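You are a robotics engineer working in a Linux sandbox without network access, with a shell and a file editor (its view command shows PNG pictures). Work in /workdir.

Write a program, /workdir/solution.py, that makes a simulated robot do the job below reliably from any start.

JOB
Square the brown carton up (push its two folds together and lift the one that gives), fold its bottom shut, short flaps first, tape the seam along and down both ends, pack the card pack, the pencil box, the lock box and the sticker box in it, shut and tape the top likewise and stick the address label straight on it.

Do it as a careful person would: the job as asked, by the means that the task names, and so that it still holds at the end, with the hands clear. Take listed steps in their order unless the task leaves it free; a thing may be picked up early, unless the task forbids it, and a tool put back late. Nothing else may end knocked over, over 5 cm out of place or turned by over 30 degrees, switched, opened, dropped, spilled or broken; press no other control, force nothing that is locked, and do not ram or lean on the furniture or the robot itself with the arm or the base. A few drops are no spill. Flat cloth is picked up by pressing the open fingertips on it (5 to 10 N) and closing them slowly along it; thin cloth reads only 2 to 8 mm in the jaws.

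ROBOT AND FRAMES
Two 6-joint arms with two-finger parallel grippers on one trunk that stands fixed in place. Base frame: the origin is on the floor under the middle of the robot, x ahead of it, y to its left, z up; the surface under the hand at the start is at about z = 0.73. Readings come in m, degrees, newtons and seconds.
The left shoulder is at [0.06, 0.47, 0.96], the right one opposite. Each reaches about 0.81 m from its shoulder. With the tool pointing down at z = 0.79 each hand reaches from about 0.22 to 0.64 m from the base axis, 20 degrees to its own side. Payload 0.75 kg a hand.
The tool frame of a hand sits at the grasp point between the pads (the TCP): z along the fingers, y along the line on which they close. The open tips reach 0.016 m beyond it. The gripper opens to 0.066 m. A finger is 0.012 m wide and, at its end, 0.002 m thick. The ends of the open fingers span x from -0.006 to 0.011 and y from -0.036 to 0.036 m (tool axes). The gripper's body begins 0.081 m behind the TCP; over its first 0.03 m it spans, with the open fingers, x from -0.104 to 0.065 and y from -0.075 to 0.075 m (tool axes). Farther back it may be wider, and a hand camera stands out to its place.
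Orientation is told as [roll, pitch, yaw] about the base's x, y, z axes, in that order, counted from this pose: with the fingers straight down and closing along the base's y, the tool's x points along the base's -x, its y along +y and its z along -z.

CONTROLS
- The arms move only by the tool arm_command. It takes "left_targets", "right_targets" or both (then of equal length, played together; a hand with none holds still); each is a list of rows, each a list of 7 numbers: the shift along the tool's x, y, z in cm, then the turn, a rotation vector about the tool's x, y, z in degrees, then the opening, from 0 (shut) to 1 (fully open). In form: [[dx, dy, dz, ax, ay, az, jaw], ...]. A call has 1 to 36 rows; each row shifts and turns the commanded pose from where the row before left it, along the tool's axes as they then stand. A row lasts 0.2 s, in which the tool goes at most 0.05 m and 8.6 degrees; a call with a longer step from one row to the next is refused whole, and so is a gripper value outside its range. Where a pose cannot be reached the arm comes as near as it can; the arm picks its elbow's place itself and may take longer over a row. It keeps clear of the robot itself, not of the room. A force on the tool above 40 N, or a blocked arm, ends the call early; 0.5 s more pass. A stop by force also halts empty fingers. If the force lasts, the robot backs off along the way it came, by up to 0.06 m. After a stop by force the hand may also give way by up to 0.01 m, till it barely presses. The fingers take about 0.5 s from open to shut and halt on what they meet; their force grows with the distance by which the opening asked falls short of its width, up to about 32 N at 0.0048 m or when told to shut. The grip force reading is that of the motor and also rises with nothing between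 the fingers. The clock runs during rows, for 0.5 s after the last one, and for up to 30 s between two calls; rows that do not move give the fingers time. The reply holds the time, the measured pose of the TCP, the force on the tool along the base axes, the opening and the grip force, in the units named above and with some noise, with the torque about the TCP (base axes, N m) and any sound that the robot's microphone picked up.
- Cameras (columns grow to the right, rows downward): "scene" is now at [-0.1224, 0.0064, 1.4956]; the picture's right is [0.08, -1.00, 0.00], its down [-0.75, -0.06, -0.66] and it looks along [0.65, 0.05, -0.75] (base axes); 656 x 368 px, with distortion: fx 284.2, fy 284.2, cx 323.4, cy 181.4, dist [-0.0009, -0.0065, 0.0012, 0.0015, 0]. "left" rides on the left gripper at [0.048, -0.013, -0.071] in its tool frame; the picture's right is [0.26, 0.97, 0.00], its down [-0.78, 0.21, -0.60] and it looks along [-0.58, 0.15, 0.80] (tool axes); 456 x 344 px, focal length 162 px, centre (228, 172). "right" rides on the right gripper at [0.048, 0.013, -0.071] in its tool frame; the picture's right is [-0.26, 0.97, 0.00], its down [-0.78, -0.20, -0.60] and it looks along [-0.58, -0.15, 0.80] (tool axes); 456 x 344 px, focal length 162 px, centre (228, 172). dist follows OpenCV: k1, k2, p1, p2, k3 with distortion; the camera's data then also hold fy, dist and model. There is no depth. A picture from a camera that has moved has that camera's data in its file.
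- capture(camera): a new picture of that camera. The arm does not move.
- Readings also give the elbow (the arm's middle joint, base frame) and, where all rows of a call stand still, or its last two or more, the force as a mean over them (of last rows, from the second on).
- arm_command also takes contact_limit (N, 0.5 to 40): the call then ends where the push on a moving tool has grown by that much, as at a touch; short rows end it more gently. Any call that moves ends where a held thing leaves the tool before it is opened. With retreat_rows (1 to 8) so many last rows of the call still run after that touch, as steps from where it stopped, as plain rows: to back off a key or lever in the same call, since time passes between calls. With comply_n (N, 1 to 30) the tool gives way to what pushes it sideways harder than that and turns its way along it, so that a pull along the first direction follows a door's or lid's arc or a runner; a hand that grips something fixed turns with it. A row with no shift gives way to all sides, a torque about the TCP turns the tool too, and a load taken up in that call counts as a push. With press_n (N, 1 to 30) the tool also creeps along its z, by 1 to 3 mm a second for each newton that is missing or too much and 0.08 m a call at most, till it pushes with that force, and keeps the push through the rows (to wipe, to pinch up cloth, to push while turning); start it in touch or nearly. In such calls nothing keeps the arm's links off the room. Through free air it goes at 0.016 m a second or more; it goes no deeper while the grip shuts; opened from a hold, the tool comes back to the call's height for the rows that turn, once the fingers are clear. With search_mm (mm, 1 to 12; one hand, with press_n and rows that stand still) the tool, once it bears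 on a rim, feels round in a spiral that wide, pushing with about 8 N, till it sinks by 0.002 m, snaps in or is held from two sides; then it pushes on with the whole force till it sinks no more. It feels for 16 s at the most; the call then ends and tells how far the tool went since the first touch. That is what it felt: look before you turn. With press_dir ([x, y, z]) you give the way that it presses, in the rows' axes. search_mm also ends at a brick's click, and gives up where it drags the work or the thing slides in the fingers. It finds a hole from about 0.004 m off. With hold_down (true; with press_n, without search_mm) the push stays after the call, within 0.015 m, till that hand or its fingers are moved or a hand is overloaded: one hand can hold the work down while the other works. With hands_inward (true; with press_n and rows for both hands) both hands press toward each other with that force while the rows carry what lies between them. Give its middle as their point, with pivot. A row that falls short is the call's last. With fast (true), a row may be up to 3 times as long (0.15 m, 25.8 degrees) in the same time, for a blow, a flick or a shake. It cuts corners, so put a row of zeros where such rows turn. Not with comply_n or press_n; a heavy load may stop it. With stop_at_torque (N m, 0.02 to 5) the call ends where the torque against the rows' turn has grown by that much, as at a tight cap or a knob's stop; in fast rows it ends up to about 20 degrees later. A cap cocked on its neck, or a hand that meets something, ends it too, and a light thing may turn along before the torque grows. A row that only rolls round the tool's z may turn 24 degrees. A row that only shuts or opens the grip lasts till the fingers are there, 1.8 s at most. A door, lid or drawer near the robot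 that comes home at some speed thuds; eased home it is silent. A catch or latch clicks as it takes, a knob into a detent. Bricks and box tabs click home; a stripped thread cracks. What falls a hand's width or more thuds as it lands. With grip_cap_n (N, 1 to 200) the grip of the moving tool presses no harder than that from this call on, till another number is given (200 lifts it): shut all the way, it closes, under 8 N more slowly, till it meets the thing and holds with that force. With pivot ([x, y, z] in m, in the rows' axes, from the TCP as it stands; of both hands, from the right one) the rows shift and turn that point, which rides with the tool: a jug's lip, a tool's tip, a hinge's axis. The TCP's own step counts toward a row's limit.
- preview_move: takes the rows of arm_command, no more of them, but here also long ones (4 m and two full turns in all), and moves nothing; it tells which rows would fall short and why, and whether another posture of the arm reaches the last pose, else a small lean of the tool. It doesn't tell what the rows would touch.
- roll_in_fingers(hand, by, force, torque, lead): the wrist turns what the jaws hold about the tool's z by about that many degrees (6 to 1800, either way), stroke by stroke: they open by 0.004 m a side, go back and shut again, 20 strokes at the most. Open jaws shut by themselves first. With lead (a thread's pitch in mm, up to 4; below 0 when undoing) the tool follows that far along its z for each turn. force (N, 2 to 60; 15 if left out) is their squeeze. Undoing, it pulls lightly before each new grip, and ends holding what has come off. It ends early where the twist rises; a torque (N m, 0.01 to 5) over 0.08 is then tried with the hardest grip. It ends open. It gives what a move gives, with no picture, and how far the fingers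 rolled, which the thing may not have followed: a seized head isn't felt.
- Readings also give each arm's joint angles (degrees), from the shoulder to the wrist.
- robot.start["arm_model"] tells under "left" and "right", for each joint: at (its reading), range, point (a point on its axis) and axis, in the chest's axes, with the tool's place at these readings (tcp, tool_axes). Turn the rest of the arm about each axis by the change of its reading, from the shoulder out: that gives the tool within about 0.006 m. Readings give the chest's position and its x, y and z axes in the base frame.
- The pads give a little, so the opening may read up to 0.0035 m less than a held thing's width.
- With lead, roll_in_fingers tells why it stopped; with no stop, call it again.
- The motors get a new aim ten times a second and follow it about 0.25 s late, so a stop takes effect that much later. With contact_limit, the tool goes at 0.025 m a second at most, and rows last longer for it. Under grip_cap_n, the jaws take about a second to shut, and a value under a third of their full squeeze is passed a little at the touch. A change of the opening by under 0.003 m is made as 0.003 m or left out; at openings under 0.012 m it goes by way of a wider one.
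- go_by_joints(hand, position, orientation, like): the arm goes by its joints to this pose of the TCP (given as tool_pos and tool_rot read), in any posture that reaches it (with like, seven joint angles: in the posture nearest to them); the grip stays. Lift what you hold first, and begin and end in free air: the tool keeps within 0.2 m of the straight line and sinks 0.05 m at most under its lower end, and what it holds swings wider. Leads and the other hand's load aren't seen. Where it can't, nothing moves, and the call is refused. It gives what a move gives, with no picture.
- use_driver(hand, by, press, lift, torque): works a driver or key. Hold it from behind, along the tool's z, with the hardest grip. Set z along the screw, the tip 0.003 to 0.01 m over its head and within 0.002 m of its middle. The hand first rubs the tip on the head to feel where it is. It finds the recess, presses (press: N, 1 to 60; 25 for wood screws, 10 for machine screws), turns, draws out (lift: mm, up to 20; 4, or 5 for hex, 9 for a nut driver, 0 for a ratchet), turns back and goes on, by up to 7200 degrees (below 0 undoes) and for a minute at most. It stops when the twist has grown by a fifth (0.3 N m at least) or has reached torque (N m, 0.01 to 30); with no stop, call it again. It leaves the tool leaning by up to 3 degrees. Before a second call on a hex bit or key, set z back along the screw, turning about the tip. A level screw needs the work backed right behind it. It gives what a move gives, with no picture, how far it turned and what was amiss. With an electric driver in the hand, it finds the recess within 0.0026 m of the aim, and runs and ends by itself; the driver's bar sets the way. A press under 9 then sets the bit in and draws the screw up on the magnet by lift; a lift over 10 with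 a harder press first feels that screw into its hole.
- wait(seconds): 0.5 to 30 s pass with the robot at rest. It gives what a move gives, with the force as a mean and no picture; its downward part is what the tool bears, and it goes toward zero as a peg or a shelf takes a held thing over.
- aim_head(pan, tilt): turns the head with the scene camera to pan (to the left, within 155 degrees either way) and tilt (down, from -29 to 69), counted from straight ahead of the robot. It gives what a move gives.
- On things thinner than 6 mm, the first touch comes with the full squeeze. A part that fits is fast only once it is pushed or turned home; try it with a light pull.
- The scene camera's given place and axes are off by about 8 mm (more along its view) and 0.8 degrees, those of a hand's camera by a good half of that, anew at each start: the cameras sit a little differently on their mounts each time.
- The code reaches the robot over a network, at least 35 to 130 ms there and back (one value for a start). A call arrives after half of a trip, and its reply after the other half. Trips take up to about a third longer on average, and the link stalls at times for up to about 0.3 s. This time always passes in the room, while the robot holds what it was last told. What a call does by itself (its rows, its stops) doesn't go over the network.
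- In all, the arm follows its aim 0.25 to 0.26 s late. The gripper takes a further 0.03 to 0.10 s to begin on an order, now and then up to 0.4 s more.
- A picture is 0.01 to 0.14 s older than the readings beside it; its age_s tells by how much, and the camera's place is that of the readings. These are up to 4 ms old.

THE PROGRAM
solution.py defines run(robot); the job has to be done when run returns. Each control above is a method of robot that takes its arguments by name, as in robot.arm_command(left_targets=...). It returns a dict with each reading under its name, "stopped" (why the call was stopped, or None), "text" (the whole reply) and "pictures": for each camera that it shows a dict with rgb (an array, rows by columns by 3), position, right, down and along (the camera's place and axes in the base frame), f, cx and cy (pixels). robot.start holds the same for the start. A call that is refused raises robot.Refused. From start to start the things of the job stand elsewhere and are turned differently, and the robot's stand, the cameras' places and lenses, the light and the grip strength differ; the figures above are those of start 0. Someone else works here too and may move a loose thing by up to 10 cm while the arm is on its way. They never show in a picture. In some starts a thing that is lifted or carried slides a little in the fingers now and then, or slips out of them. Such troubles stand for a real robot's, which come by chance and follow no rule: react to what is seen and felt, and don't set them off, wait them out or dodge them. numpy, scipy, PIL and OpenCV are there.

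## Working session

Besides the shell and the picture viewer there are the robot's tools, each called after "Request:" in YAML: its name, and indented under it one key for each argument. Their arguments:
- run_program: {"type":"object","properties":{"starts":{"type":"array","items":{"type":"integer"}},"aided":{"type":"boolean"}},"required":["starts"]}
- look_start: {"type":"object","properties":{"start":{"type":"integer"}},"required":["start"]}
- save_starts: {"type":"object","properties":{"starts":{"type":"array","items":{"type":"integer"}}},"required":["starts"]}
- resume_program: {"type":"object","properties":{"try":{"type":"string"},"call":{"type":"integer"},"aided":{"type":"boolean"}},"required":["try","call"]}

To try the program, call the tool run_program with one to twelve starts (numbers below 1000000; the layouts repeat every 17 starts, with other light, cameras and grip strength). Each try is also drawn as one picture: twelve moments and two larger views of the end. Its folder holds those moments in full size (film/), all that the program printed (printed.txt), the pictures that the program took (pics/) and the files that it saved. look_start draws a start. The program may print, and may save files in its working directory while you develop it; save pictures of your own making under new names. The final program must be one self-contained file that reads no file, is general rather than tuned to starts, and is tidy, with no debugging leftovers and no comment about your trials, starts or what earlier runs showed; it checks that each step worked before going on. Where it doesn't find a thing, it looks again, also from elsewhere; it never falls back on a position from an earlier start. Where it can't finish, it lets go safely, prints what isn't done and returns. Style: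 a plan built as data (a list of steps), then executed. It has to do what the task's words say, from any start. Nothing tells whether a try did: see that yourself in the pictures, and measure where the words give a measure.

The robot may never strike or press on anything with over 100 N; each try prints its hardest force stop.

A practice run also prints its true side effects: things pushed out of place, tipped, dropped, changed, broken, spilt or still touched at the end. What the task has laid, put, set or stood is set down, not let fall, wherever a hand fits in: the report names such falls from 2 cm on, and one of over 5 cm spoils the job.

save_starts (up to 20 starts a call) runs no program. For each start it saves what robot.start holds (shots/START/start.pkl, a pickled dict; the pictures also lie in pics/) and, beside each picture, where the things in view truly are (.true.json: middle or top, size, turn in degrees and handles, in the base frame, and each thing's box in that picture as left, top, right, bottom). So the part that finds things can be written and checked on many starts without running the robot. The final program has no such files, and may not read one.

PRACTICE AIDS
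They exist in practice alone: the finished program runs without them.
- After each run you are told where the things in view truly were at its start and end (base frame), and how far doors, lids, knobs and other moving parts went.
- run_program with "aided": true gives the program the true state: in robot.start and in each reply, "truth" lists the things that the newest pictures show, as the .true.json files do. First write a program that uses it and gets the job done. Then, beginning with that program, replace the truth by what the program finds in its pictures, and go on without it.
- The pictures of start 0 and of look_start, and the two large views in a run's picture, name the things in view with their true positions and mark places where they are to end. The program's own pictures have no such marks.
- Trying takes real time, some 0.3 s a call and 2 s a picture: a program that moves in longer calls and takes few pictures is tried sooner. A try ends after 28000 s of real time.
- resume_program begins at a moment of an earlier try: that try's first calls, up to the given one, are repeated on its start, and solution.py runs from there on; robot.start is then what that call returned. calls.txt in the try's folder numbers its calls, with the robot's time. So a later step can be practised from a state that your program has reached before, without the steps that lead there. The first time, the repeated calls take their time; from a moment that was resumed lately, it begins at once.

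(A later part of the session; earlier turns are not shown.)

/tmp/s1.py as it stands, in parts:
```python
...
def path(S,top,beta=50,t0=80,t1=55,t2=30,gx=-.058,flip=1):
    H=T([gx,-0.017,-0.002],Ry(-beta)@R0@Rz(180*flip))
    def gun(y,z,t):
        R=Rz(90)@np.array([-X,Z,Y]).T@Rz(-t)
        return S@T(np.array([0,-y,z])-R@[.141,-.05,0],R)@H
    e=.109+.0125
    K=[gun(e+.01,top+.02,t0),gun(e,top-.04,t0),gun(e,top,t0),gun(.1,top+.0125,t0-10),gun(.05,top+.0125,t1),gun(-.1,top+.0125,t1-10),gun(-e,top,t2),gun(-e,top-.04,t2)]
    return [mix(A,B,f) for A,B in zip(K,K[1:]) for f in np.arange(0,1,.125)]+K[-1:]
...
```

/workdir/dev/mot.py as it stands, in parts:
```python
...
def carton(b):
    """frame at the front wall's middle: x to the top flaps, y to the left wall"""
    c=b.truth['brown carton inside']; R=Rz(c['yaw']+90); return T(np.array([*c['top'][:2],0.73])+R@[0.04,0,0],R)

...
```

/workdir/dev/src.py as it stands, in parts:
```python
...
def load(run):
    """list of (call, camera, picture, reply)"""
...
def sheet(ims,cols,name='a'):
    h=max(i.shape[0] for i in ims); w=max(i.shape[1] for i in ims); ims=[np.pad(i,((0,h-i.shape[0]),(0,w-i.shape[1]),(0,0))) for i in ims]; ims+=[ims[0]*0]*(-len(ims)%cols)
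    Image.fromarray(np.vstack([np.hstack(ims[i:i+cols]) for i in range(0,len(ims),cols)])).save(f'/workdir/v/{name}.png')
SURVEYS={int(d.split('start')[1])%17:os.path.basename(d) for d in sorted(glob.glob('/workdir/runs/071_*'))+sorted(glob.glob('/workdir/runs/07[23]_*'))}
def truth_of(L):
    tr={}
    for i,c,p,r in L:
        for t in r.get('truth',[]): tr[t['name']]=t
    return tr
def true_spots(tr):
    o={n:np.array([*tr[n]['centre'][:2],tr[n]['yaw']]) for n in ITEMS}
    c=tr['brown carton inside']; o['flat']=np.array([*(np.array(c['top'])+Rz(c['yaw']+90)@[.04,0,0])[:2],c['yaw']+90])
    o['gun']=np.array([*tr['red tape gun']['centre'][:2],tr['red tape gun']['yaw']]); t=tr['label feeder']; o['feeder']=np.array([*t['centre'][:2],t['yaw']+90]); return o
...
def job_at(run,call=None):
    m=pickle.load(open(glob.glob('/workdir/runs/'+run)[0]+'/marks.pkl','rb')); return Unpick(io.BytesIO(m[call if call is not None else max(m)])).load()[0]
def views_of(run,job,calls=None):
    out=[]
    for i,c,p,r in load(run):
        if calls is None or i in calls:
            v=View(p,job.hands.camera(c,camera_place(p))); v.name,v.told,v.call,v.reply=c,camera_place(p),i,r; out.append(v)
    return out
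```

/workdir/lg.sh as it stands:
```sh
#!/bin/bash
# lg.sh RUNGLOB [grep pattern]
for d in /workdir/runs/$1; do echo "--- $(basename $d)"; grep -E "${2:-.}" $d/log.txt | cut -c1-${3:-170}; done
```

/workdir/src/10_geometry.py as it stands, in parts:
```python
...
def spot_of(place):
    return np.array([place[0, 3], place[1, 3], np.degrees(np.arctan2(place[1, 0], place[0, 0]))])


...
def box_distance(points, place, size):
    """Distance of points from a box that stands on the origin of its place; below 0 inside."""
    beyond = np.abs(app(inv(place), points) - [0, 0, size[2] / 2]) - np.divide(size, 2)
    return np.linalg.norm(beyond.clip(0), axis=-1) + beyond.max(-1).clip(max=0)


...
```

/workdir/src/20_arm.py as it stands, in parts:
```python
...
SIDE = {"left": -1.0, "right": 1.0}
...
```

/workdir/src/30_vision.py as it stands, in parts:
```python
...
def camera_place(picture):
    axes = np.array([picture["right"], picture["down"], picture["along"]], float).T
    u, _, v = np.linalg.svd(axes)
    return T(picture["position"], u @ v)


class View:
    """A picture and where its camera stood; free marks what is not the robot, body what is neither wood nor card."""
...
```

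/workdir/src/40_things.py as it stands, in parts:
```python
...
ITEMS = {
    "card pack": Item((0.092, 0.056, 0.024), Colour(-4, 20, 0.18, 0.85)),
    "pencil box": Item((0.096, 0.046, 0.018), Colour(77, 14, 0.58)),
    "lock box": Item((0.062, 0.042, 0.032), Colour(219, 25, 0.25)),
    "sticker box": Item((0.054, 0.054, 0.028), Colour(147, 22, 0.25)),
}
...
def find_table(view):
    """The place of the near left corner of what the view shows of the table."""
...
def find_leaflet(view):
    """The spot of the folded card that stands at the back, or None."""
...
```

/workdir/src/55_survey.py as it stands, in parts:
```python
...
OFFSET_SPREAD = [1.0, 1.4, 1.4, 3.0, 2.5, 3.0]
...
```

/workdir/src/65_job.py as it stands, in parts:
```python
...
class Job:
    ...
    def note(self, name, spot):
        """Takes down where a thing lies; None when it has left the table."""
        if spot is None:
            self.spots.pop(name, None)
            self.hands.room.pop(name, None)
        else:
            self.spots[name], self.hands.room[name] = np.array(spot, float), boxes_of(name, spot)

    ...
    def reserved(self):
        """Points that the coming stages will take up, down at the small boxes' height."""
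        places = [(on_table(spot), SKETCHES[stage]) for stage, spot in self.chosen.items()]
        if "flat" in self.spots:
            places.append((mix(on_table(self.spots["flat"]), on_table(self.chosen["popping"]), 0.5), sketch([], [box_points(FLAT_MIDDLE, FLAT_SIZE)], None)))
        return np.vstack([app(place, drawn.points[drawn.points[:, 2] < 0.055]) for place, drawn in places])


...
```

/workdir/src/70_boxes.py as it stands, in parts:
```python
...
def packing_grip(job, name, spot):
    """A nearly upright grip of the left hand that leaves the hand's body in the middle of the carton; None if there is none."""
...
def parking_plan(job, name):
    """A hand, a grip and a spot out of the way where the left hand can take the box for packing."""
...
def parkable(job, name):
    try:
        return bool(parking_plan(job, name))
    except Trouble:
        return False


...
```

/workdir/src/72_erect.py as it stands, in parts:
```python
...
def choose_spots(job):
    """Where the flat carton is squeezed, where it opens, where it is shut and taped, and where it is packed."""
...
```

```bash
cd /workdir && cat src/50_hands.py
```

```text
# ---------------------------------------------------------------- moving the hands

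REST = {"left": np.array([15.0, -15, 120, 10, 65, 0]), "right": np.array([15.0, -15, 120, 10, 65, 0])}
Load = namedtuple("Load", "weight middle points")
NO_LOAD = Load(0.0, np.zeros(3), np.zeros((0, 3)))


def rows_between(a, b, step, turn):
    return max(1, int(np.ceil(max(apart(a, b) / (step, turn)) - 1e-6)))


def joint_line(hand, *stations):
    """Poses along straight lines in joint space."""
    poses = []
    for a, b in zip(stations, stations[1:]):
        count = 1 + int(max(np.abs(b - a).max() / 9, *apart(pose_at(hand, a), pose_at(hand, b)) / (0.036, 7.2)))
        poses += [pose_at(hand, a + (b - a) * share) for share in shares(count)]
    return poses


class Hands:
    """Moves the arms. Poses here are true ones: the joints' offsets and friction are allowed for."""

    def __init__(self, robot):
        self.robot, self.reading, self.heard = robot, robot.start, ""
        self.offsets = {hand: np.zeros(6) for hand in SIDE}
        self.mount = {hand: inv(self.read(hand)) @ camera_place(robot.start["pictures"][hand]) for hand in SIDE}
        self.camera_error = {camera: np.zeros(6) for camera in ("scene", *SIDE)}
        self.sent = {hand: self.read(hand) for hand in SIDE}
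        self.aim = dict(self.sent)
        self.jaw = {hand: min(1.0, self.gap(hand) / WIDE_OPEN) for hand in SIDE}
        self.heading = {hand: np.zeros(6) for hand in SIDE}
        self.trim = {hand: np.zeros(6) for hand in SIDE}
        self.load = {hand: NO_LOAD for hand in SIDE}
        self.room, self.adrift = {}, set(SIDE)

    # readings

    def read(self, hand):
        turn = Rotation.from_euler("xyz", self.reading[hand + "_tool_rot"], degrees=True).as_matrix()
        return T(self.reading[hand + "_tool_pos"], turn @ DOWN)

    def true(self, hand, read_pose, offsets=None):
        joints, load = joints_for(hand, read_pose)[0], self.load[hand]
        flex = JOINT_FLEX * joint_torques(hand, joints, -load.weight * Z, load.middle)
        return pose_at(hand, joints + flex + (self.offsets[hand] if offsets is None else offsets))

    def at(self, hand):
        return self.true(hand, self.read(hand))

    def tips(self, hand):
        return app(self.at(hand), 0.016 * Z)

    def gap(self, hand):
        return self.reading[hand + "_finger_gap"]

    def moment(self, hand):
        return np.array(self.reading[hand + "_moment"])

    def call(self, control, **arguments):
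        reply = getattr(self.robot, control)(**arguments)
        if "left_tool_pos" in reply:
            self.reading = reply
        self.heard += " " + str(reply.get("heard", ""))
        return reply

    # pictures

    def camera(self, name, told, error=None, offsets=None):
        """Where a camera truly is when it is told to be there."""
        error = self.camera_error[name] if error is None else error
        if name == "scene":
            return nudged(told, error)
        return self.true(name, told @ inv(self.mount[name]), offsets) @ nudged(self.mount[name], error)

    def view(self, name):
        picture = self.call("capture", camera=name)["pictures"][name]
        view = View(picture, self.camera(name, camera_place(picture)))
        view.name, view.told = name, camera_place(picture)
        return view

    # moves

    def anchor(self, hand):
        """Makes sure that the robot's commanded pose is the one on record; for a hand in free air."""
        angles = Rotation.from_matrix(self.sent[hand][:3, :3] @ DOWN).as_euler("xyz", degrees=True)
        with suppress(self.robot.Refused):
            self.call("go_by_joints", hand=hand, position=self.sent[hand][:3, 3].tolist(), orientation=angles.tolist(),
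                      like=self.reading[hand + "_joint angles"])
            self.adrift.discard(hand)

    def halted(self, hand):
        """After a stop the robot commands what keeps the hand where it is."""
        self.aim[hand], self.heading[hand], self.trim[hand] = self.at(hand), np.zeros(6), np.zeros(6)
        self.sent[hand] = self.orders(hand, [self.aim[hand]])[0]
        self.adrift.add(hand)

    def orders(self, hand, poses):
        """The poses to command so that the hand truly follows these."""
        before, heading, load, out = joints_for(hand, self.aim[hand])[0], self.heading[hand], self.load[hand], []
        for pose in poses:
            joints, spare = joints_for(hand, pose)
            if spare < -6 or np.abs(joints - before).max() > 200:
                raise Trouble(f"the {hand} arm cannot reach {pose[:3, 3].round(3)} that way")
            heading = np.clip(heading + (joints - before) / 0.3, -1, 1)
            bearing = (JOINT_GIVE + JOINT_FLEX) * joint_torques(hand, joints, load.weight * Z, load.middle)
            bearing += JOINT_SAG * joint_torques(hand, joints, Z, -0.1 * Z)
            extra = JOINT_LAG * heading + bearing + self.trim[hand] - self.offsets[hand]
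            out.append(pose_at(hand, joints + extra))
            before = joints
        self.heading[hand] = heading
        return out

    def play(self, paths, jaws=None, jolts=0, **options):
        """Runs one pose a row for each hand; a jaw is one value or one a row. False if more force stops came than the jolts allowed."""
        count = max(map(len, paths.values()))
        padded = lambda values: list(values) + [values[-1]] * (count - len(values))
        jaws = {hand: padded(np.atleast_1d((jaws or {}).get(hand, self.jaw[hand]))) for hand in paths}
        orders = {hand: self.orders(hand, padded(poses)) for hand, poses in paths.items()}
        done = 0
        while done < count:
            rows, last, source = {hand: [] for hand in paths}, dict(self.sent), []
            for k in range(done, count):
                parts = max(rows_between(last[hand], orders[hand][k], 0.049, 8.5) for hand in paths)
                if source and len(source) + parts > 36:
                    break
                for hand in paths:
                    start = last[hand]
                    for share in shares(parts):
                        pose = mix(start, orders[hand][k], share)
                        change, last[hand] = inv(last[hand]) @ pose, pose
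                        rows[hand].append([*map(float, change[:3, 3] * 100), *map(float, rotv(change[:3, :3])), float(jaws[hand][k])])
                source += [k] * parts
            reply = self.call("arm_command", **{hand + "_targets": rows[hand] for hand in paths}, **options)
            self.sent, done = last, source[-1] + 1
            self.jaw.update({hand: jaws[hand][done - 1] for hand in paths})
            short = [key.split()[0] for key in reply if "out of reach" in key]
            for hand in paths if reply["stopped"] else short:
                self.halted(hand)
            if short:
                raise Trouble(f"the {short[0]} arm fell short of its aim")
            jolts -= bool(reply["stopped"]) and "held thing left" not in reply["stopped"]
            if jolts < 0:
                return False
            for hand in paths:
                if reply["stopped"] and hand in reply["stopped"].split(":")[0] and self.load[hand].weight:
                    self.load[hand] = NO_LOAD
                    raise Slipped(f"what the {hand} hand carried has slipped out of its fingers")
            if reply["stopped"]:
                done = source[int(reply["stopped"].split("row ")[1].split()[0].strip(":")) - 1]
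        self.aim.update({hand: poses[-1] for hand, poses in paths.items()})
        return True

    def move(self, ways, jaws=None, step=0.035, turn=7.0, hold=0, **options):
        """Straight lines through the poses; the hands keep in step from pose to pose."""
        ways = {hand: [way] if isinstance(way, np.ndarray) else list(way) for hand, way in ways.items()}
        paths = {hand: [self.aim[hand]] for hand in ways}
        for k in range(max(map(len, ways.values()))):
            goals = {hand: way[min(k, len(way) - 1)] for hand, way in ways.items()}
            count = max(rows_between(paths[hand][-1], goal, step, turn) for hand, goal in goals.items())
            for hand, goal in goals.items():
                start = paths[hand][-1]
                paths[hand] += [mix(start, goal, share) for share in shares(count)]
        if not self.play({hand: path[1:] + path[-1:] * hold for hand, path in paths.items()}, jaws, **options):
            raise Trouble("a move was stopped by a force")

    def grip(self, jaws, force=200):
        rows = 3 if force > 30 else 6
        self.play({hand: [self.aim[hand]] * rows for hand in jaws}, jaws, grip_cap_n=force)

    def settle(self, *hands, within=0.002):
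        """Takes out what the hands still miss their aim by; for hands in free air."""
        for doubt in (0.5, 0.0):
            off = [hand for hand in hands if np.linalg.norm(self.tips(hand) - app(self.aim[hand], 0.016 * Z)) > within]
            for hand in off:
                miss = joints_for(hand, self.aim[hand])[0] - joints_for(hand, self.at(hand))[0]
                reversal = (np.sign(miss) - self.heading[hand]) * (np.abs(miss) > 0.15)
                self.heading[hand] = self.heading[hand] + reversal
                self.trim[hand] = np.clip(self.trim[hand] + miss * (np.abs(miss) > 0.15) - doubt * reversal * JOINT_LAG, -3, 3)
            if off:
                self.play({hand: [self.aim[hand]] for hand in off})

    # free ways

    def points(self, hand, pose, jaw=None):
        return np.vstack([hand_points(pose, self.jaw[hand] if jaw is None else jaw), app(pose, self.load[hand].points)])

    def spare(self, hand, pose):
        """How many degrees the joints keep from their ends."""
        joints, spare = joints_for(hand, pose)
        return min(spare + 4, joints_for(hand, pose_at(hand, joints - self.offsets[hand]))[1])

    def hovering(self, hand, pose, by):
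        """The pose raised by this much, leaning toward the shoulder as far as the arm needs to reach it."""
        point = app(pose, 0.016 * Z) + by * Z
        axis = unit(np.cross(Z, shoulder(hand) - point))
        poses = [tip(point, rotm(axis * lean) @ pose[:3, :3]) for lean in range(0, 31, 3)]
        return max(poses, key=lambda pose: min(self.spare(hand, pose), 8))

    def clearance(self, hand, poses, jaw=None, ignore=(), other=None):
        """The least room along the poses: from the table, the robot, the things on the table and the other hand."""
        own = np.vstack([self.points(hand, pose, jaw) for pose in poses])
        arm = np.vstack([forearm_points(hand, joints_for(hand, pose)[0]) for pose in poses])
        room = [min(self.spare(hand, pose) for pose in poses) * 0.006, own[:, 2].min() - TABLE + 0.012, off_the_robot(own) + 0.012]
        for name, boxes in self.room.items():
            for box in boxes if name not in ignore else ():
                room += [box_distance(own, *box).min(), box_distance(arm, *box).min() - 0.03]
        if other is not None:
            theirs = self.points(OTHER[hand], other)
            their_arm = forearm_points(OTHER[hand], joints_for(OTHER[hand], other)[0])
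            room += [cdist(own, theirs).min() - 0.025, cdist(own, their_arm).min() - 0.04, cdist(arm, theirs).min() - 0.04]
        return min(room)

    def route(self, hand, goal, jaw, ignore=(), other=None):
        """The shortest of many ways to the goal that keeps clear of everything known."""
        start = self.aim[hand]
        other = self.aim[OTHER[hand]] if other is None else other
        room = lambda poses: self.clearance(hand, poses, jaw, ignore, other)
        ends = room([start]), room([goal])
        first, last = joints_for(hand, start)[0], joints_for(hand, goal)[0]
        random = np.random.default_rng(0)
        near = lambda pose, back, up: joints_for(hand, raised(backed(pose, back), up))[0]
        exits = [(0, 0), (0, 0.05), (0.04, 0.02), (0, 0.1), (0.06, 0.08), (0, 0.17)]
        middles = [[], [REST[hand]], [(first + last) / 2 - [12, 12, 0, 0, 0, 0]]]
        middles += [[(first + last) / 2 + random.normal(size=6) * [18, 18, 18, 25, 20, 25]] for _ in range(8)]
        ways = [[first, *([near(start, *a)] if any(a) else []), *middle, *([near(goal, *b)] if any(b) else []), last]
                for a in exits for b in exits for middle in middles]
        ways.sort(key=lambda way: np.abs(np.diff(way, axis=0) * [2, 2, 1.5, 1, 1, 1]).max(1).sum())
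        best = (-np.inf, None)
        for way in ways:
            poses = joint_line(hand, *way)
            slack = 0.0
            for pose in poses[::-1]:
                needed = min(0.022, *(end - 0.002 + 0.3 * apart(pose, place)[0] for end, place in zip(ends, (start, goal))))
                slack = min(slack, room([pose]) - needed)
                if slack < best[0]:
                    break
            if slack >= 0:
                return poses
            if slack > best[0]:
                best = (slack, poses)
        if best[0] < -0.012:
            raise Trouble(f"no free way for the {hand} hand to {goal[:3, 3].round(3)}")
        return best[1]

    def travel(self, goals, jaws=None, ignore=()):
        """Takes the hands through free air to their goals, together where their ways keep apart."""
        jaws = jaws or {}
        wide = {hand: max(self.jaw[hand], jaws.get(hand, 0)) for hand in goals}
        for hand in goals:
            self.trim[hand] = np.zeros(6)
        batches = [{hand: None} for hand in goals]
        if len(goals) == 2:
            paths = {hand: self.route(hand, goal, wide[hand], ignore, goals[OTHER[hand]]) for hand, goal in goals.items()}
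            pairs = [[path[min(k, len(path) - 1)] for path in paths.values()] for k in range(max(map(len, paths.values())))]
            if all(cdist(*map(self.points, paths, pair)).min() > 0.05 for pair in pairs):
                batches = [paths]
        for batch in batches:
            paths = {hand: path or self.route(hand, goals[hand], wide[hand], ignore) for hand, path in batch.items()}
            if not self.play(paths, jaws):
                raise Trouble("a hand met something on its way")
        for hand in self.adrift & set(goals):
            self.anchor(hand)

    def look_at(self, hand, point, normal):
        """Takes a hand's camera to where it has the squarest view of a point on a face."""
        sights = []
        for yaw, pitch, far, column in itertools.product(range(-160, 180, 20), (-30, -15, 0, 15, 30), (0.2, 0.26), (-0.7, -0.35, 0, 0.35, 0.7)):
            turn = Rz(yaw) @ Ry(-pitch) @ DOWN @ self.mount[hand][:3, :3]
            ray = turn @ unit([column, -0.45, 1])
            sights.append((ray @ normal + 0.1 * abs(column), T(point - far * ray, turn) @ inv(self.mount[hand])))
        for slant, pose in sorted(sights, key=lambda sight: sight[0]):
            if slant < -0.25 and self.spare(hand, pose) > 8 and self.clearance(hand, [pose], other=self.aim[OTHER[hand]]) > 0.03:
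                with suppress(Trouble):
                    return self.travel({hand: pose}, {hand: 0})

    def rest(self, *hands):
        self.travel({hand: pose_at(hand, REST[hand]) for hand in hands or SIDE})
```

```bash
cd /workdir && for s in 34 37 39 40 45; do ./lg.sh "111_start$s" '^== .*(make room|slide|bring|turn the|spread|pack)' 60 | tr '\n' ' '; echo; done; python3 dev/pics.py '111_start34' scene -1 - 1; cp v/a.png v/b1.png; cat dev/pics.py; sed -n 1,60p src/72_erect.py
```

```text
--- 111_start34 == 25 [2] make room == 38 [3] bring the flat carton into reach == 50 [3] bring the flat carton into reach == 197 [12] turn the carton over == 216 [13] spread its long flaps == 228 [14] pack the card pack == 251 [15] pack the pencil box == 263 [15] pack the pencil box == 272 [15] pack the pencil box 
--- 111_start37 == 25 [2] make room == 42 [3] bring the flat carton into reach == 191 [12] turn the carton over == 210 [13] spread its long flaps == 222 [14] pack the card pack == 231 [14] pack the card pack == 240 [14] pack the card pack 
--- 111_start39 == 25 [2] make room == 41 [3] bring the flat carton into reach == 189 [12] turn the carton over == 207 [13] spread its long flaps == 218 [14] pack the card pack == 251 [15] pack the pencil box == 273 [15] pack the pencil box == 295 [15] pack the pencil box 
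--- 111_start40 == 25 [2] make room == 41 [3] bring the flat carton into reach == 75 [3] bring the flat carton into reach == 216 [12] turn the carton over == 235 [13] spread its long flaps == 245 [14] pack the card pack == 271 [15] pack the pencil box == 289 [15] pack the pencil box == 307 [15] pack the pencil box 
--- 111_start45 == 25 [2] make room == 42 [3] bring the flat carton into reach == 183 [12] turn the carton over == 201 [13] spread its long flaps == 213 [14] pack the card pack == 233 [15] pack the pencil box == 245 [15] pack the pencil box == 268 [16] pack the lock box == 292 [17] pack the sticker box 
import sys,glob
from PIL import Image
# pics.py RUNGLOB cam last_n [x0,y0,x1,y1] [cols] [skip]
d=glob.glob('/workdir/runs/'+sys.argv[1])[0]; cam=sys.argv[2]
fs=sorted(glob.glob(f'{d}/pics/*_{cam}.png')) if cam!='film' else sorted(glob.glob(f'{d}/film/*.png'))
sel=sys.argv[3]
fs=fs[-int(sel):] if sel.isdigit() else eval('fs['+sel+']')
box=eval(sys.argv[4]) if len(sys.argv)>4 and sys.argv[4]!='-' else None
cols=int(sys.argv[5]) if len(sys.argv)>5 else min(3,len(fs))
ims=[Image.open(f).crop(box) if box else Image.open(f) for f in fs]
w=min(1400//cols,ims[0].width*4); h=w*ims[0].height//ims[0].width
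W=Image.new('RGB',(w*cols,h*((len(ims)+cols-1)//cols)))
for i,m in enumerate(ims): W.paste(m.resize((w,h),Image.LANCZOS),((i%cols)*w,(i//cols)*h))
W.save('/workdir/v/a.png'); print([f.split('/')[-1] for f in fs],W.size)
# ---------------------------------------------------------------- opening the carton and standing it up

LIFT = ((0.05, 0.97, 0.13, -10), (0.12, 1.01, 0.45, -14), (0.3, 1.045, 0.8, -7), (0.75, 1.02, 1.0, 0), (1, 0.985, 1.03, 0))


def choose_spots(job):
    """Where the flat carton is squeezed, where it opens, where it is shut and taped, and where it is packed."""
    flat = job.spots["flat"]
    job.choose("opening", np.arange(0.39, 0.47, 0.02), np.arange(-0.24, -0.07, 0.02), (-10, 0, 10), lambda spot: 0.01 * spot[1])
    job.choose("working", np.arange(0.37, 0.44, 0.01), np.arange(-0.13, -0.04, 0.015), (45, 50, 55, 60))
    job.choose("packing", np.arange(0.34, 0.43, 0.01), np.arange(-0.04, 0.05, 0.01), (-31, -24, -17))
    job.choose("popping", flat[0] + np.arange(-7, 5) * 0.015, flat[1] + np.arange(-5, 9) * 0.015, (flat[2], -20, 0),
               lambda spot: 0.03 * np.linalg.norm((spot - flat)[:2]) + 0.008 * (spot[2] != flat[2]))


def slide_flat(job):
    """Draws the flat carton under the fingertips to where both hands can get at its folds."""
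    hands = job.hands
    least = lambda spot: min(value for name, value in job.room_at(SKETCHES["popping"], spot).items() if name not in ITEMS)
    for _ in range(5):
        flat, goal = job.look_for("flat", *SIDE), job.chosen["popping"]
        if least(flat) > min(0.008, least(goal) - 0.004):
            job.chosen["popping"] = flat
            return
        turning = abs(goal[2] - flat[2]) > 6
        way = [mix(on_table(flat), on_table(goal if turning else [*goal[:2], flat[2]]), share) for share in np.linspace(0, 1, 7)]
        grips = {}
        for hand in SIDE if turning else ["right"]:
            ys = {"left": (0.06, 0.02), "right": (-0.17, -0.2) if turning else (-0.09, -0.13, -0.17)}[hand]
            options = [tip([x, y, 0.011], Rz(turn) @ DOWN) for y in ys for x in (0, -0.08) for turn in (0, -45 * END[hand], -90 * END[hand])]
            grips[hand] = max(options, key=lambda grip: min(0.03, *(hands.clearance(hand, [raised(place @ grip, 0.03)], 1, ["flat"]) for place in way[::6])))
        hands.travel({hand: raised(way[0] @ grip, 0.035) for hand, grip in grips.items()}, {hand: 1 for hand in grips})
        push = lambda grip, k: 3 * unit((way[-1] @ grip - way[0] @ grip)[:3, 3]) * (k > 0) - 8 * Z
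        hands.move({hand: [pressing(hand, place @ grip, push(grip, k)) for k, place in enumerate(way)] for hand, grip in grips.items()}, step=0.01, turn=3)
        hands.move({hand: raised(way[-1] @ grip, 0.05) for hand, grip in grips.items()}, step=0.02)
        job.note("flat", spot_of(way[-1]))
    raise Trouble("the flat carton would not slide into reach")


def squeezing(flat, angle, roll, leans, force):
    """The aims for a squeeze. The left arm is wound up by 14 N at most; beyond that the right one pushes it back."""
    (left, left_push), (right, right_push) = opening(flat, angle, roll, leans, force).values()
    aim = pressing("left", left, left_push * min(1, 14 / max(force, 1)), TIP_CORNER)
    give = (aim - pressing("left", left, left_push, TIP_CORNER))[:3, 3] @ flat[:3, 1] * flat[:3, 1]
    return {"left": aim, "right": pressing("right", shifted(right, give), right_push, TIP_CORNER)}


def square_up(job):
    """Pushes the folds together, lifts the right one, and bends the creases on past square so that they stay open."""
    hands, flat, end = job.hands, on_table(job.spots["flat"]), on_table(job.chosen["opening"])
    touch = lambda y, z: {hand: fold_touch(flat, hand, -0.0755 + END[hand] * y, z, FOLD_LEANS[hand]) for hand in SIDE}

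    def squeeze(start, stage, count):
        stages = [start + (stage - start) * share for share in shares(count)]
        places = [mix(flat, end, np.interp(angle, (35, 70), (0, 1)) if start[0] < 70 else 1) for angle, *_ in stages]
        aims = [squeezing(place, angle, roll, leans, force) for place, (angle, roll, *leans, force) in zip(places, stages)]
        hands.move({hand: [aim[hand] for aim in aims] for hand in SIDE}, step=0.008, turn=4, jolts=1)
        return stage

    hands.travel(touch(0.196, 0.045), {hand: 0.7 for hand in SIDE})Traceback (most recent call last):
  File "/workdir/dev/pics.py", line 10, in <module>
    ims=[Image.open(f).crop(box) if box else Image.open(f) for f in fs]
                                             ~~~~~~~~~~^^^
    fp = builtins.open(filename, "rb")
IsADirectoryError: [Errno 21] Is a directory: '/'
```

```bash
cd /workdir && cat > dev/t11.py <<'E'
import sys; sys.path.insert(0,'/workdir/dev')
from src import *
ims=[]
for run,call in (('111_start34',251),('111_start37',222),('111_start39',218),('111_start40',271),('111_start45',233)):
    job=job_at(run,call); print(run,{k:v.round(3).tolist() for k,v in job.spots.items() if k in ITEMS}, 'carton',np.round(job.carton.spot,3), np.round(job.carton.flaps), 'chosen',job.chosen['packing'])
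    V=[v for v in views_of(run,job,range(call-2,call+12)) if v.name=='scene']
    ims.append(cv2.resize(V[0].rgb[60:330,100:500],None,fx=1.2,fy=1.2))
sheet(ims,3)
E
python3 dev/t11.py
```

```text
111_start34 {'pencil box': [0.399, -0.817, 0.386], 'lock box': [0.385, 0.324, 137.301], 'sticker box': [0.285, 0.44, 0.0]} carton [  0.343  -0.034 -31.502] [-32.  -3. -27.  -0.] chosen [  0.35  -0.04 -31.  ]
111_start37 {'card pack': [0.228, 0.068, 90.209], 'pencil box': [0.231, 0.188, 50.598], 'lock box': [0.369, 0.176, 65.929], 'sticker box': [0.285, 0.29, 30.0]} carton [  0.36   -0.025 -29.758] [-24.  -5. -28.   1.] chosen [  0.37  -0.03 -31.  ]
111_start39 {'pencil box': [0.479, 0.018, 133.207], 'lock box': [0.331, 0.18, 125.447], 'sticker box': [0.504, 0.181, 67.455], 'card pack': [0.33, 0.29, 0.0]} carton [  0.365  -0.026 -31.431] [-33.   8. -28.   4.] chosen [  0.37  -0.03 -31.  ]
111_start40 {'pencil box': [0.509, 0.041, 67.137], 'lock box': [0.507, 0.141, 180.428], 'sticker box': [0.3, 0.305, 0.0]} carton [  0.346  -0.015 -23.195] [-27.  -2. -22.   2.] chosen [  0.37  -0.03 -31.  ]
111_start45 {'pencil box': [0.444, 0.174, 156.859], 'lock box': [0.32, 0.308, 105.236], 'sticker box': [0.405, 0.44, 0.0]} carton [  0.331  -0.039 -29.303] [-28.  -5. -28.   2.] chosen [  0.34  -0.04 -31.  ]
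```

View /workdir/v/a.png

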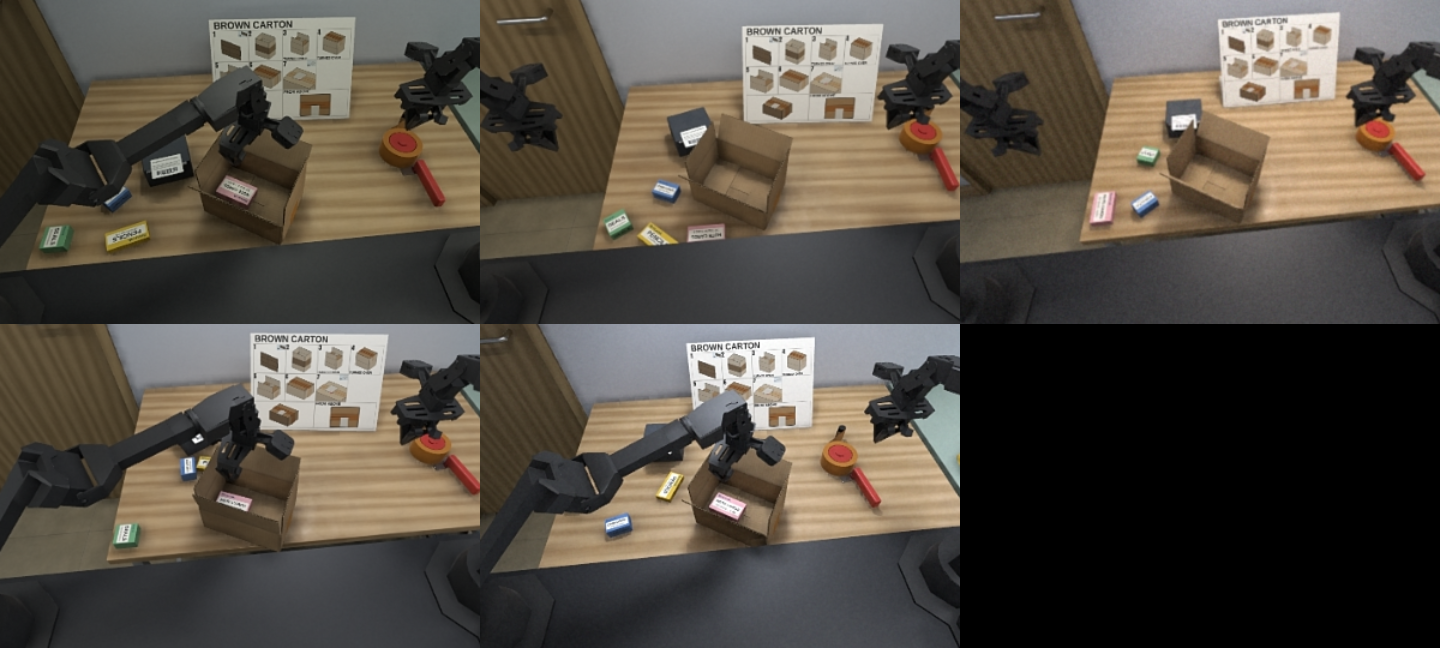

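```bash
cd /workdir && sed -n 195,260p src/40_things.py; grep -n "def off_the_robot" -B22 -A8 src/20_arm.py; cat src/55_survey.py | sed -n 1,12p; ls -d runs/10[0-9]_* runs/09[5-9]_* | tr '\n' ' '
```

```text
def find(views, name, last=None):
    """The spot of a thing wherever these views show it, or None; where it last was is looked at too."""
    if name == "feeder":
        return find_feeder(views)
    if name in ITEMS:
        spot = find_item(views, name)
        return spot if spot is None or len(views) == 1 else spot_fit(views, name, spot, (0.004, 0.004, 4)).values
    guesses = {"flat": flat_guesses, "gun": gun_guesses}[name](views) + ([] if last is None else [last])
    best = max((spot_fit(views, name, guess) for guess in guesses), key=lambda fit: fit.score ** 2 * fit.seen)
    return best.values if best.score > 0.5 and best.seen > 12 else None


def largest_patch(mask):
    """The outline of the largest patch of a map, as points on the table."""
    contours = cv2.findContours(mask.astype(np.uint8), cv2.RETR_EXTERNAL, cv2.CHAIN_APPROX_NONE)[0]
    cells = max(contours, key=cv2.contourArea)[:, 0] if contours else np.zeros((0, 2), int)
    return GRID[cells[:, 1], cells[:, 0], :2]


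def first_fall(light, shown):
    """The first column in which a map grows darker all along, and by how much."""
    fall = np.ma.median(np.ma.array(light[:, :-3] - light[:, 3:], mask=~(shown[:, :-3] & shown[:, 3:])), axis=0).filled(0)
    first = np.argmax(fall > min(0.2, 0.7 * fall.max()))
    return first + fall[first:first + 4].argmax() + 1, fall[first:first + 4].max()


def find_table(view):
    """The place of the near left corner of what the view shows of the table."""
    corners = []
    for turn in np.arange(-10, 10.1, 1.0):
        points = app(on_table([0.45, 0.25, turn]), square_grid(0.36, CELL))
        light, free = view.plan(view.tones, TABLE, points)[..., 0], view.plan(view.free, TABLE, points) > 0.9
        left, sharpness = first_fall(light[50:130, 90:], free[50:130, 90:])
        strip = light[69::-1, 40:90 + left].T
        near, more = first_fall(strip, np.isfinite(strip))
        corners.append((sharpness + 0.3 * more - 0.01 * abs(turn), T(points[69 - near, 90 + left], Rz(turn))))
    return max(corners, key=lambda pair: pair[0])[1]


def find_leaflet(view):
    """The spot of the folded card that stands at the back, or None."""
    white = view.plan(view.painted(WHITE._replace(darkest=0.1)), TABLE) * (GRID[..., 1] > -0.6)
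    rim = largest_patch(cv2.morphologyEx(white, cv2.MORPH_CLOSE, np.ones((7, 7))) > 0.5)
    if len(rim) < 120:
        return None
    turn = max(range(-25, 26), key=lambda turn: np.histogram(along := rim @ Rz(turn)[:2, 0], 1, along.min() + np.array([0, 0.012]))[0][0])
    local = rim @ Rz(turn)[:2, :2]
    foot = local[local[:, 0] < local[:, 0].min() + 0.015]
    return np.array([*Rz(turn)[:2, :2] @ [foot[:, 0].min() + LEAFLET_SIZE[0] / 2, foot[:, 1].max() - LEAFLET_SIZE[1] / 2], turn])


def boxes_of(name, spot):
    """Boxes that hold a thing on the table."""
    place = on_table(spot)
    if name == "gun":
        return [(place @ T(ROLL), (0.112, 0.066, 0.058)), (place @ T(ROLL), (0.066, 0.112, 0.058)), (place @ T(ROLL), (0.094, 0.094, 0.058)),
                (place @ T([-0.09, -0.017, 0]), (0.127, 0.024, 0.046)), (place @ T([0.105, -0.04, 0]), (0.1, 0.046, 0.056))]
    if name == "feeder":
        return [(place, FEEDER_SIZE), (place @ T([-LABEL_AHEAD, 0, LABEL_HEIGHT - 0.003]), (*LABEL_SIZE, 0.004))]
    if name == "leaflet":
        return [(place, (*LEAFLET_SIZE[:2], 0.1)), (place, (0.12, LEAFLET_SIZE[1], 0.19)), (place, (0.06, *LEAFLET_SIZE[1:]))]
    return [(place @ FLAT_MIDDLE, FLAT_SIZE)] if name == "flat" else [(place, ITEMS[name].size)]


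64-    """The aim that keeps the soft arm at this pose while it pushes with this force."""
65-    joints, spare = joints_for(hand, pose)
66-    if spare < -3:
67-        return pose
68-    return pose_at(hand, joints + (JOINT_GIVE + JOINT_FLEX) * joint_torques(hand, joints, push, on_tool))
69-
70-
71-def finger_points(jaw):
72-    half = jaw * WIDE_OPEN / 2
73-    return np.array([[x * (0.006 + 0.28 * back), side * (half + 0.003 + 0.27 * back), 0.016 - back]
74-                     for back in np.linspace(0, 0.072, 5) for x in (-1, 1) for side in (-1, 1)])
75-
76-
77-def hand_points(pose, jaw):
78-    return app(pose, np.vstack([HAND_BODY, finger_points(jaw)]))
79-
80-
81-def forearm_points(hand, joints):
82-    elbow, wrist = chain(hand, joints)[1][2:4]
83-    return elbow + (wrist - elbow) * np.linspace(0, 1, 9)[:, None]
84-
85-
86:def off_the_robot(points):
87-    """How far points keep from the plate that the arms stand on."""
88-    return np.maximum(points[..., 0] - 0.185, points[..., 2] - 0.86).min()
89-
90-
# ---------------------------------------------------------------- tuning the arms and cameras to the things

SURVEY = {
    "left": [[24, 35, 78, 44, 73, -144], [65, 3, 101, -18, 59, -38], [51, 0, 144, 159, 20, -13],
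             [40, 46, 41, 23, 99, 10], [13, 30, 98, 66, 69, 91], [64, 1, 114, -19, 29, 163]],
    "right": [[35, 44, 52, 12, 91, -117], [16, 25, 99, 45, 69, -59], [40, -3, 148, 131, 19, -16],
              [67, -2, 112, -30, 58, -57], [55, 6, 103, -6, 54, 58], [6, 30, 94, 53, 77, 104]],
}
OFFSET_SPREAD = [1.0, 1.4, 1.4, 3.0, 2.5, 3.0]
MOUNT_SPREAD = [0.0025] * 3 + [0.35] * 3
SCENE_SPREAD = [0.006] * 3 + [0.8] * 3

runs/095_start14 runs/096_start14 runs/097_start14 runs/098_start14 runs/099_start14 runs/100_start14 runs/101_start14 runs/102_start14 runs/103_start14 runs/104_start0 runs/104_start1 runs/104_start14 runs/104_start2 runs/104_start5 runs/104_start7 runs/105_start0 runs/106_start0 runs/106_start1 runs/106_start14 runs/106_start2 runs/106_start5 runs/106_start7 runs/107_start2 runs/108_start7 runs/109_start0 
```

```bash
cd /workdir && cat > dev/mklay.py <<'E'
import sys; sys.path.insert(0,'/workdir/dev')
from src import *
out={}
for k,run in sorted(SURVEYS.items()):
    L=load(run); tr=truth_of(L); spots=true_spots(tr)
    i,c,p,r=[x for x in L if x[1]=='scene'][0]
    v=View(p,camera_place(p)); spots['leaflet']=find_leaflet(v); table=find_table(v)
    out[k]=(spots,table); print(k,spot_of(table),{n[:4]:s.round(2).tolist() for n,s in spots.items() if n in ITEMS})
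pickle.dump(out,open('/workdir/dev/layouts.pkl','wb'))
E
python3 dev/mklay.py
cat > dev/t12.py <<'E'
import sys; sys.path.insert(0,'/workdir/dev')
from src import *
import copy
LAY=pickle.load(open('/workdir/dev/layouts.pkl','rb')); base=job_at('111_start36',25)
def fresh(k,noise=0,seed=0):
    job=copy.copy(base); job.hands=copy.copy(base.hands); job.hands.room={}; job.spots={}; job.chosen={}; job.carton=None
    rng=np.random.default_rng(seed)
    job.hands.offsets={h:rng.normal(size=6)*np.array(OFFSET_SPREAD)*bool(noise) for h in SIDE}
    job.table=LAY[k][1]
    for n,s in LAY[k][0].items(): job.note(n,s+noise*rng.normal(size=3)*[.002,.002,1] if s is not None else None)
    return job
if __name__=='__main__':
  for k in map(int,sys.argv[1:]):
    job=fresh(k); t=time.time(); choose_spots(job); out=[]
    for _ in range(10):
        room = {name: box_distance(job.reserved(), *job.hands.room[name][0]).min() for name in ITEMS}
        way=sorted((name for name in ITEMS if room[name] < 0.01), key=lambda name: -job.spots[name][1])
        name = next((name for name in way if parkable(job, name)), None)
        if name is None: break
        hand,grip,spot=parking_plan(job,name); job.note(name,spot); out.append(name[:4]+hand[0])
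    print(k,job.chosen['packing'],out,'STUCK',way,'nogrip',[n for n in ITEMS if packing_grip(job,n,job.spots[n]) is None],round(time.time()-t),flush=True)
E
(python3 dev/t12.py 0 1 2 3 4 5 6 7 > /tmp/a.txt & python3 dev/t12.py 8 9 10 11 12 13 14 15 16 > /tmp/b.txt; wait); cat /tmp/a.txt /tmp/b.txt
```

```text
0 [0.238 0.502 0.   ] {'card': [0.4, 0.42, -14.0], 'penc': [0.28, 0.28, 106.0], 'lock': [0.39, 0.32, -43.0], 'stic': [0.32, 0.15, -155.0]}
1 [0.25  0.338 0.   ] {'card': [0.42, 0.09, 20.0], 'penc': [0.36, 0.19, -179.0], 'lock': [0.31, 0.1, -22.0], 'stic': [0.54, 0.09, 92.0]}
2 [ 0.224  0.358 -1.   ] {'card': [0.33, 0.18, 138.0], 'penc': [0.42, 0.0, -109.0], 'lock': [0.46, 0.17, -12.0], 'stic': [0.32, 0.03, 61.0]}
3 [0.23  0.338 0.   ] {'card': [0.23, 0.07, 90.0], 'penc': [0.23, 0.19, -130.0], 'lock': [0.37, 0.18, -114.0], 'stic': [0.32, 0.07, -90.0]}
4 [ 0.22   0.386 -1.   ] {'card': [0.27, 0.14, -98.0], 'penc': [0.4, 0.07, -7.0], 'lock': [0.32, 0.25, 62.0], 'stic': [0.47, 0.26, -93.0]}
5 [ 0.248  0.346 -1.   ] {'card': [0.36, 0.05, -109.0], 'penc': [0.48, 0.02, 134.0], 'lock': [0.33, 0.18, 126.0], 'stic': [0.5, 0.18, 69.0]}
6 [0.254 0.358 0.   ] {'card': [0.41, 0.24, 15.0], 'penc': [0.51, 0.04, -113.0], 'lock': [0.51, 0.13, 0.0], 'stic': [0.31, 0.01, -122.0]}
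7 [0.249 0.307 1.   ] {'card': [0.39, -0.02, -67.0], 'penc': [0.51, -0.03, 86.0], 'lock': [0.34, 0.16, -77.0], 'stic': [0.44, 0.18, -127.0]}
8 [ 0.312  0.388 -1.   ] {'card': [0.43, 0.3, -21.0], 'penc': [0.54, 0.1, 105.0], 'lock': [0.38, 0.03, -77.0], 'stic': [0.4, 0.2, -108.0]}
9 [0.222 0.374 0.   ] {'card': [0.45, 0.1, 72.0], 'penc': [0.34, 0.12, 105.0], 'lock': [0.49, 0.23, 178.0], 'stic': [0.29, 0.3, -57.0]}
10 [0.202 0.442 0.   ] {'card': [0.4, 0.12, 142.0], 'penc': [0.38, 0.34, -3.0], 'lock': [0.34, 0.27, 172.0], 'stic': [0.59, 0.02, 108.0]}
11 [ 0.251  0.522 -1.   ] {'card': [0.43, 0.31, 121.0], 'penc': [0.44, 0.17, 156.0], 'lock': [0.32, 0.3, -75.0], 'stic': [0.29, 0.12, -159.0]}
12 [ 0.24   0.437 -2.   ] {'card': [0.28, 0.12, -87.0], 'penc': [0.47, 0.3, 163.0], 'lock': [0.36, 0.3, 152.0], 'stic': [0.47, 0.18, 128.0]}
13 [0.234 0.334 0.   ] {'card': [0.32, 0.01, -82.0], 'penc': [0.43, 0.05, 82.0], 'lock': [0.37, 0.18, -16.0], 'stic': [0.51, 0.2, -141.0]}
14 [ 0.333  0.462 -2.   ] {'card': [0.38, 0.12, -87.0], 'penc': [0.55, 0.07, -6.0], 'lock': [0.48, 0.23, 33.0], 'stic': [0.48, 0.32, -27.0]}
15 [ 0.223  0.286 -1.   ] {'card': [0.28, -0.08, -132.0], 'penc': [0.4, 0.05, -128.0], 'lock': [0.47, -0.07, -179.0], 'stic': [0.41, 0.17, 117.0]}
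16 [0.242 0.39  0.   ] {'card': [0.27, 0.08, -86.0], 'penc': [0.3, 0.26, 88.0], 'lock': [0.42, 0.16, 114.0], 'stic': [0.5, 0.26, -9.0]}
0 [  0.35  -0.04 -31.  ] [] STUCK [] nogrip [] 4
1 [  0.35  -0.04 -31.  ] ['lockl', 'cardl'] STUCK [] nogrip ['sticker box'] 12
2 [  0.35  -0.04 -31.  ] ['sticl', 'pencl'] STUCK [] nogrip [] 14
3 [  0.35  -0.04 -31.  ] ['lockl', 'sticl'] STUCK [] nogrip ['card pack', 'pencil box'] 13
4 [  0.35  -0.04 -31.  ] ['pencl'] STUCK [] nogrip [] 9
5 [  0.35  -0.04 -31.  ] ['cardl', 'pencl'] STUCK [] nogrip [] 10
6 [  0.35  -0.04 -31.  ] ['pencr', 'sticl'] STUCK [] nogrip [] 14
7 [  0.35  -0.04 -31.  ] ['lockl', 'cardl', 'pencr'] STUCK [] nogrip [] 15
8 [  0.41   0.   -24.  ] ['pencl', 'lockl'] STUCK [] nogrip [] 11
9 [  0.35  -0.04 -31.  ] ['pencl', 'cardl'] STUCK [] nogrip [] 14
10 [  0.35  -0.04 -31.  ] ['cardl'] STUCK [] nogrip ['sticker box'] 11
11 [  0.35  -0.04 -31.  ] ['sticl'] STUCK [] nogrip [] 12
12 [  0.35  -0.04 -31.  ] ['cardl'] STUCK [] nogrip ['sticker box'] 10
13 [  0.35  -0.04 -31.  ] ['pencl', 'cardl'] STUCK [] nogrip [] 13
14 [  0.41   0.   -24.  ] ['cardl', 'pencl'] STUCK [] nogrip [] 11
15 [  0.35  -0.04 -31.  ] ['pencl', 'lockr', 'lockl', 'cardl'] STUCK [] nogrip [] 19
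16 [  0.35  -0.04 -31.  ] ['cardl'] STUCK [] nogrip [] 10
```

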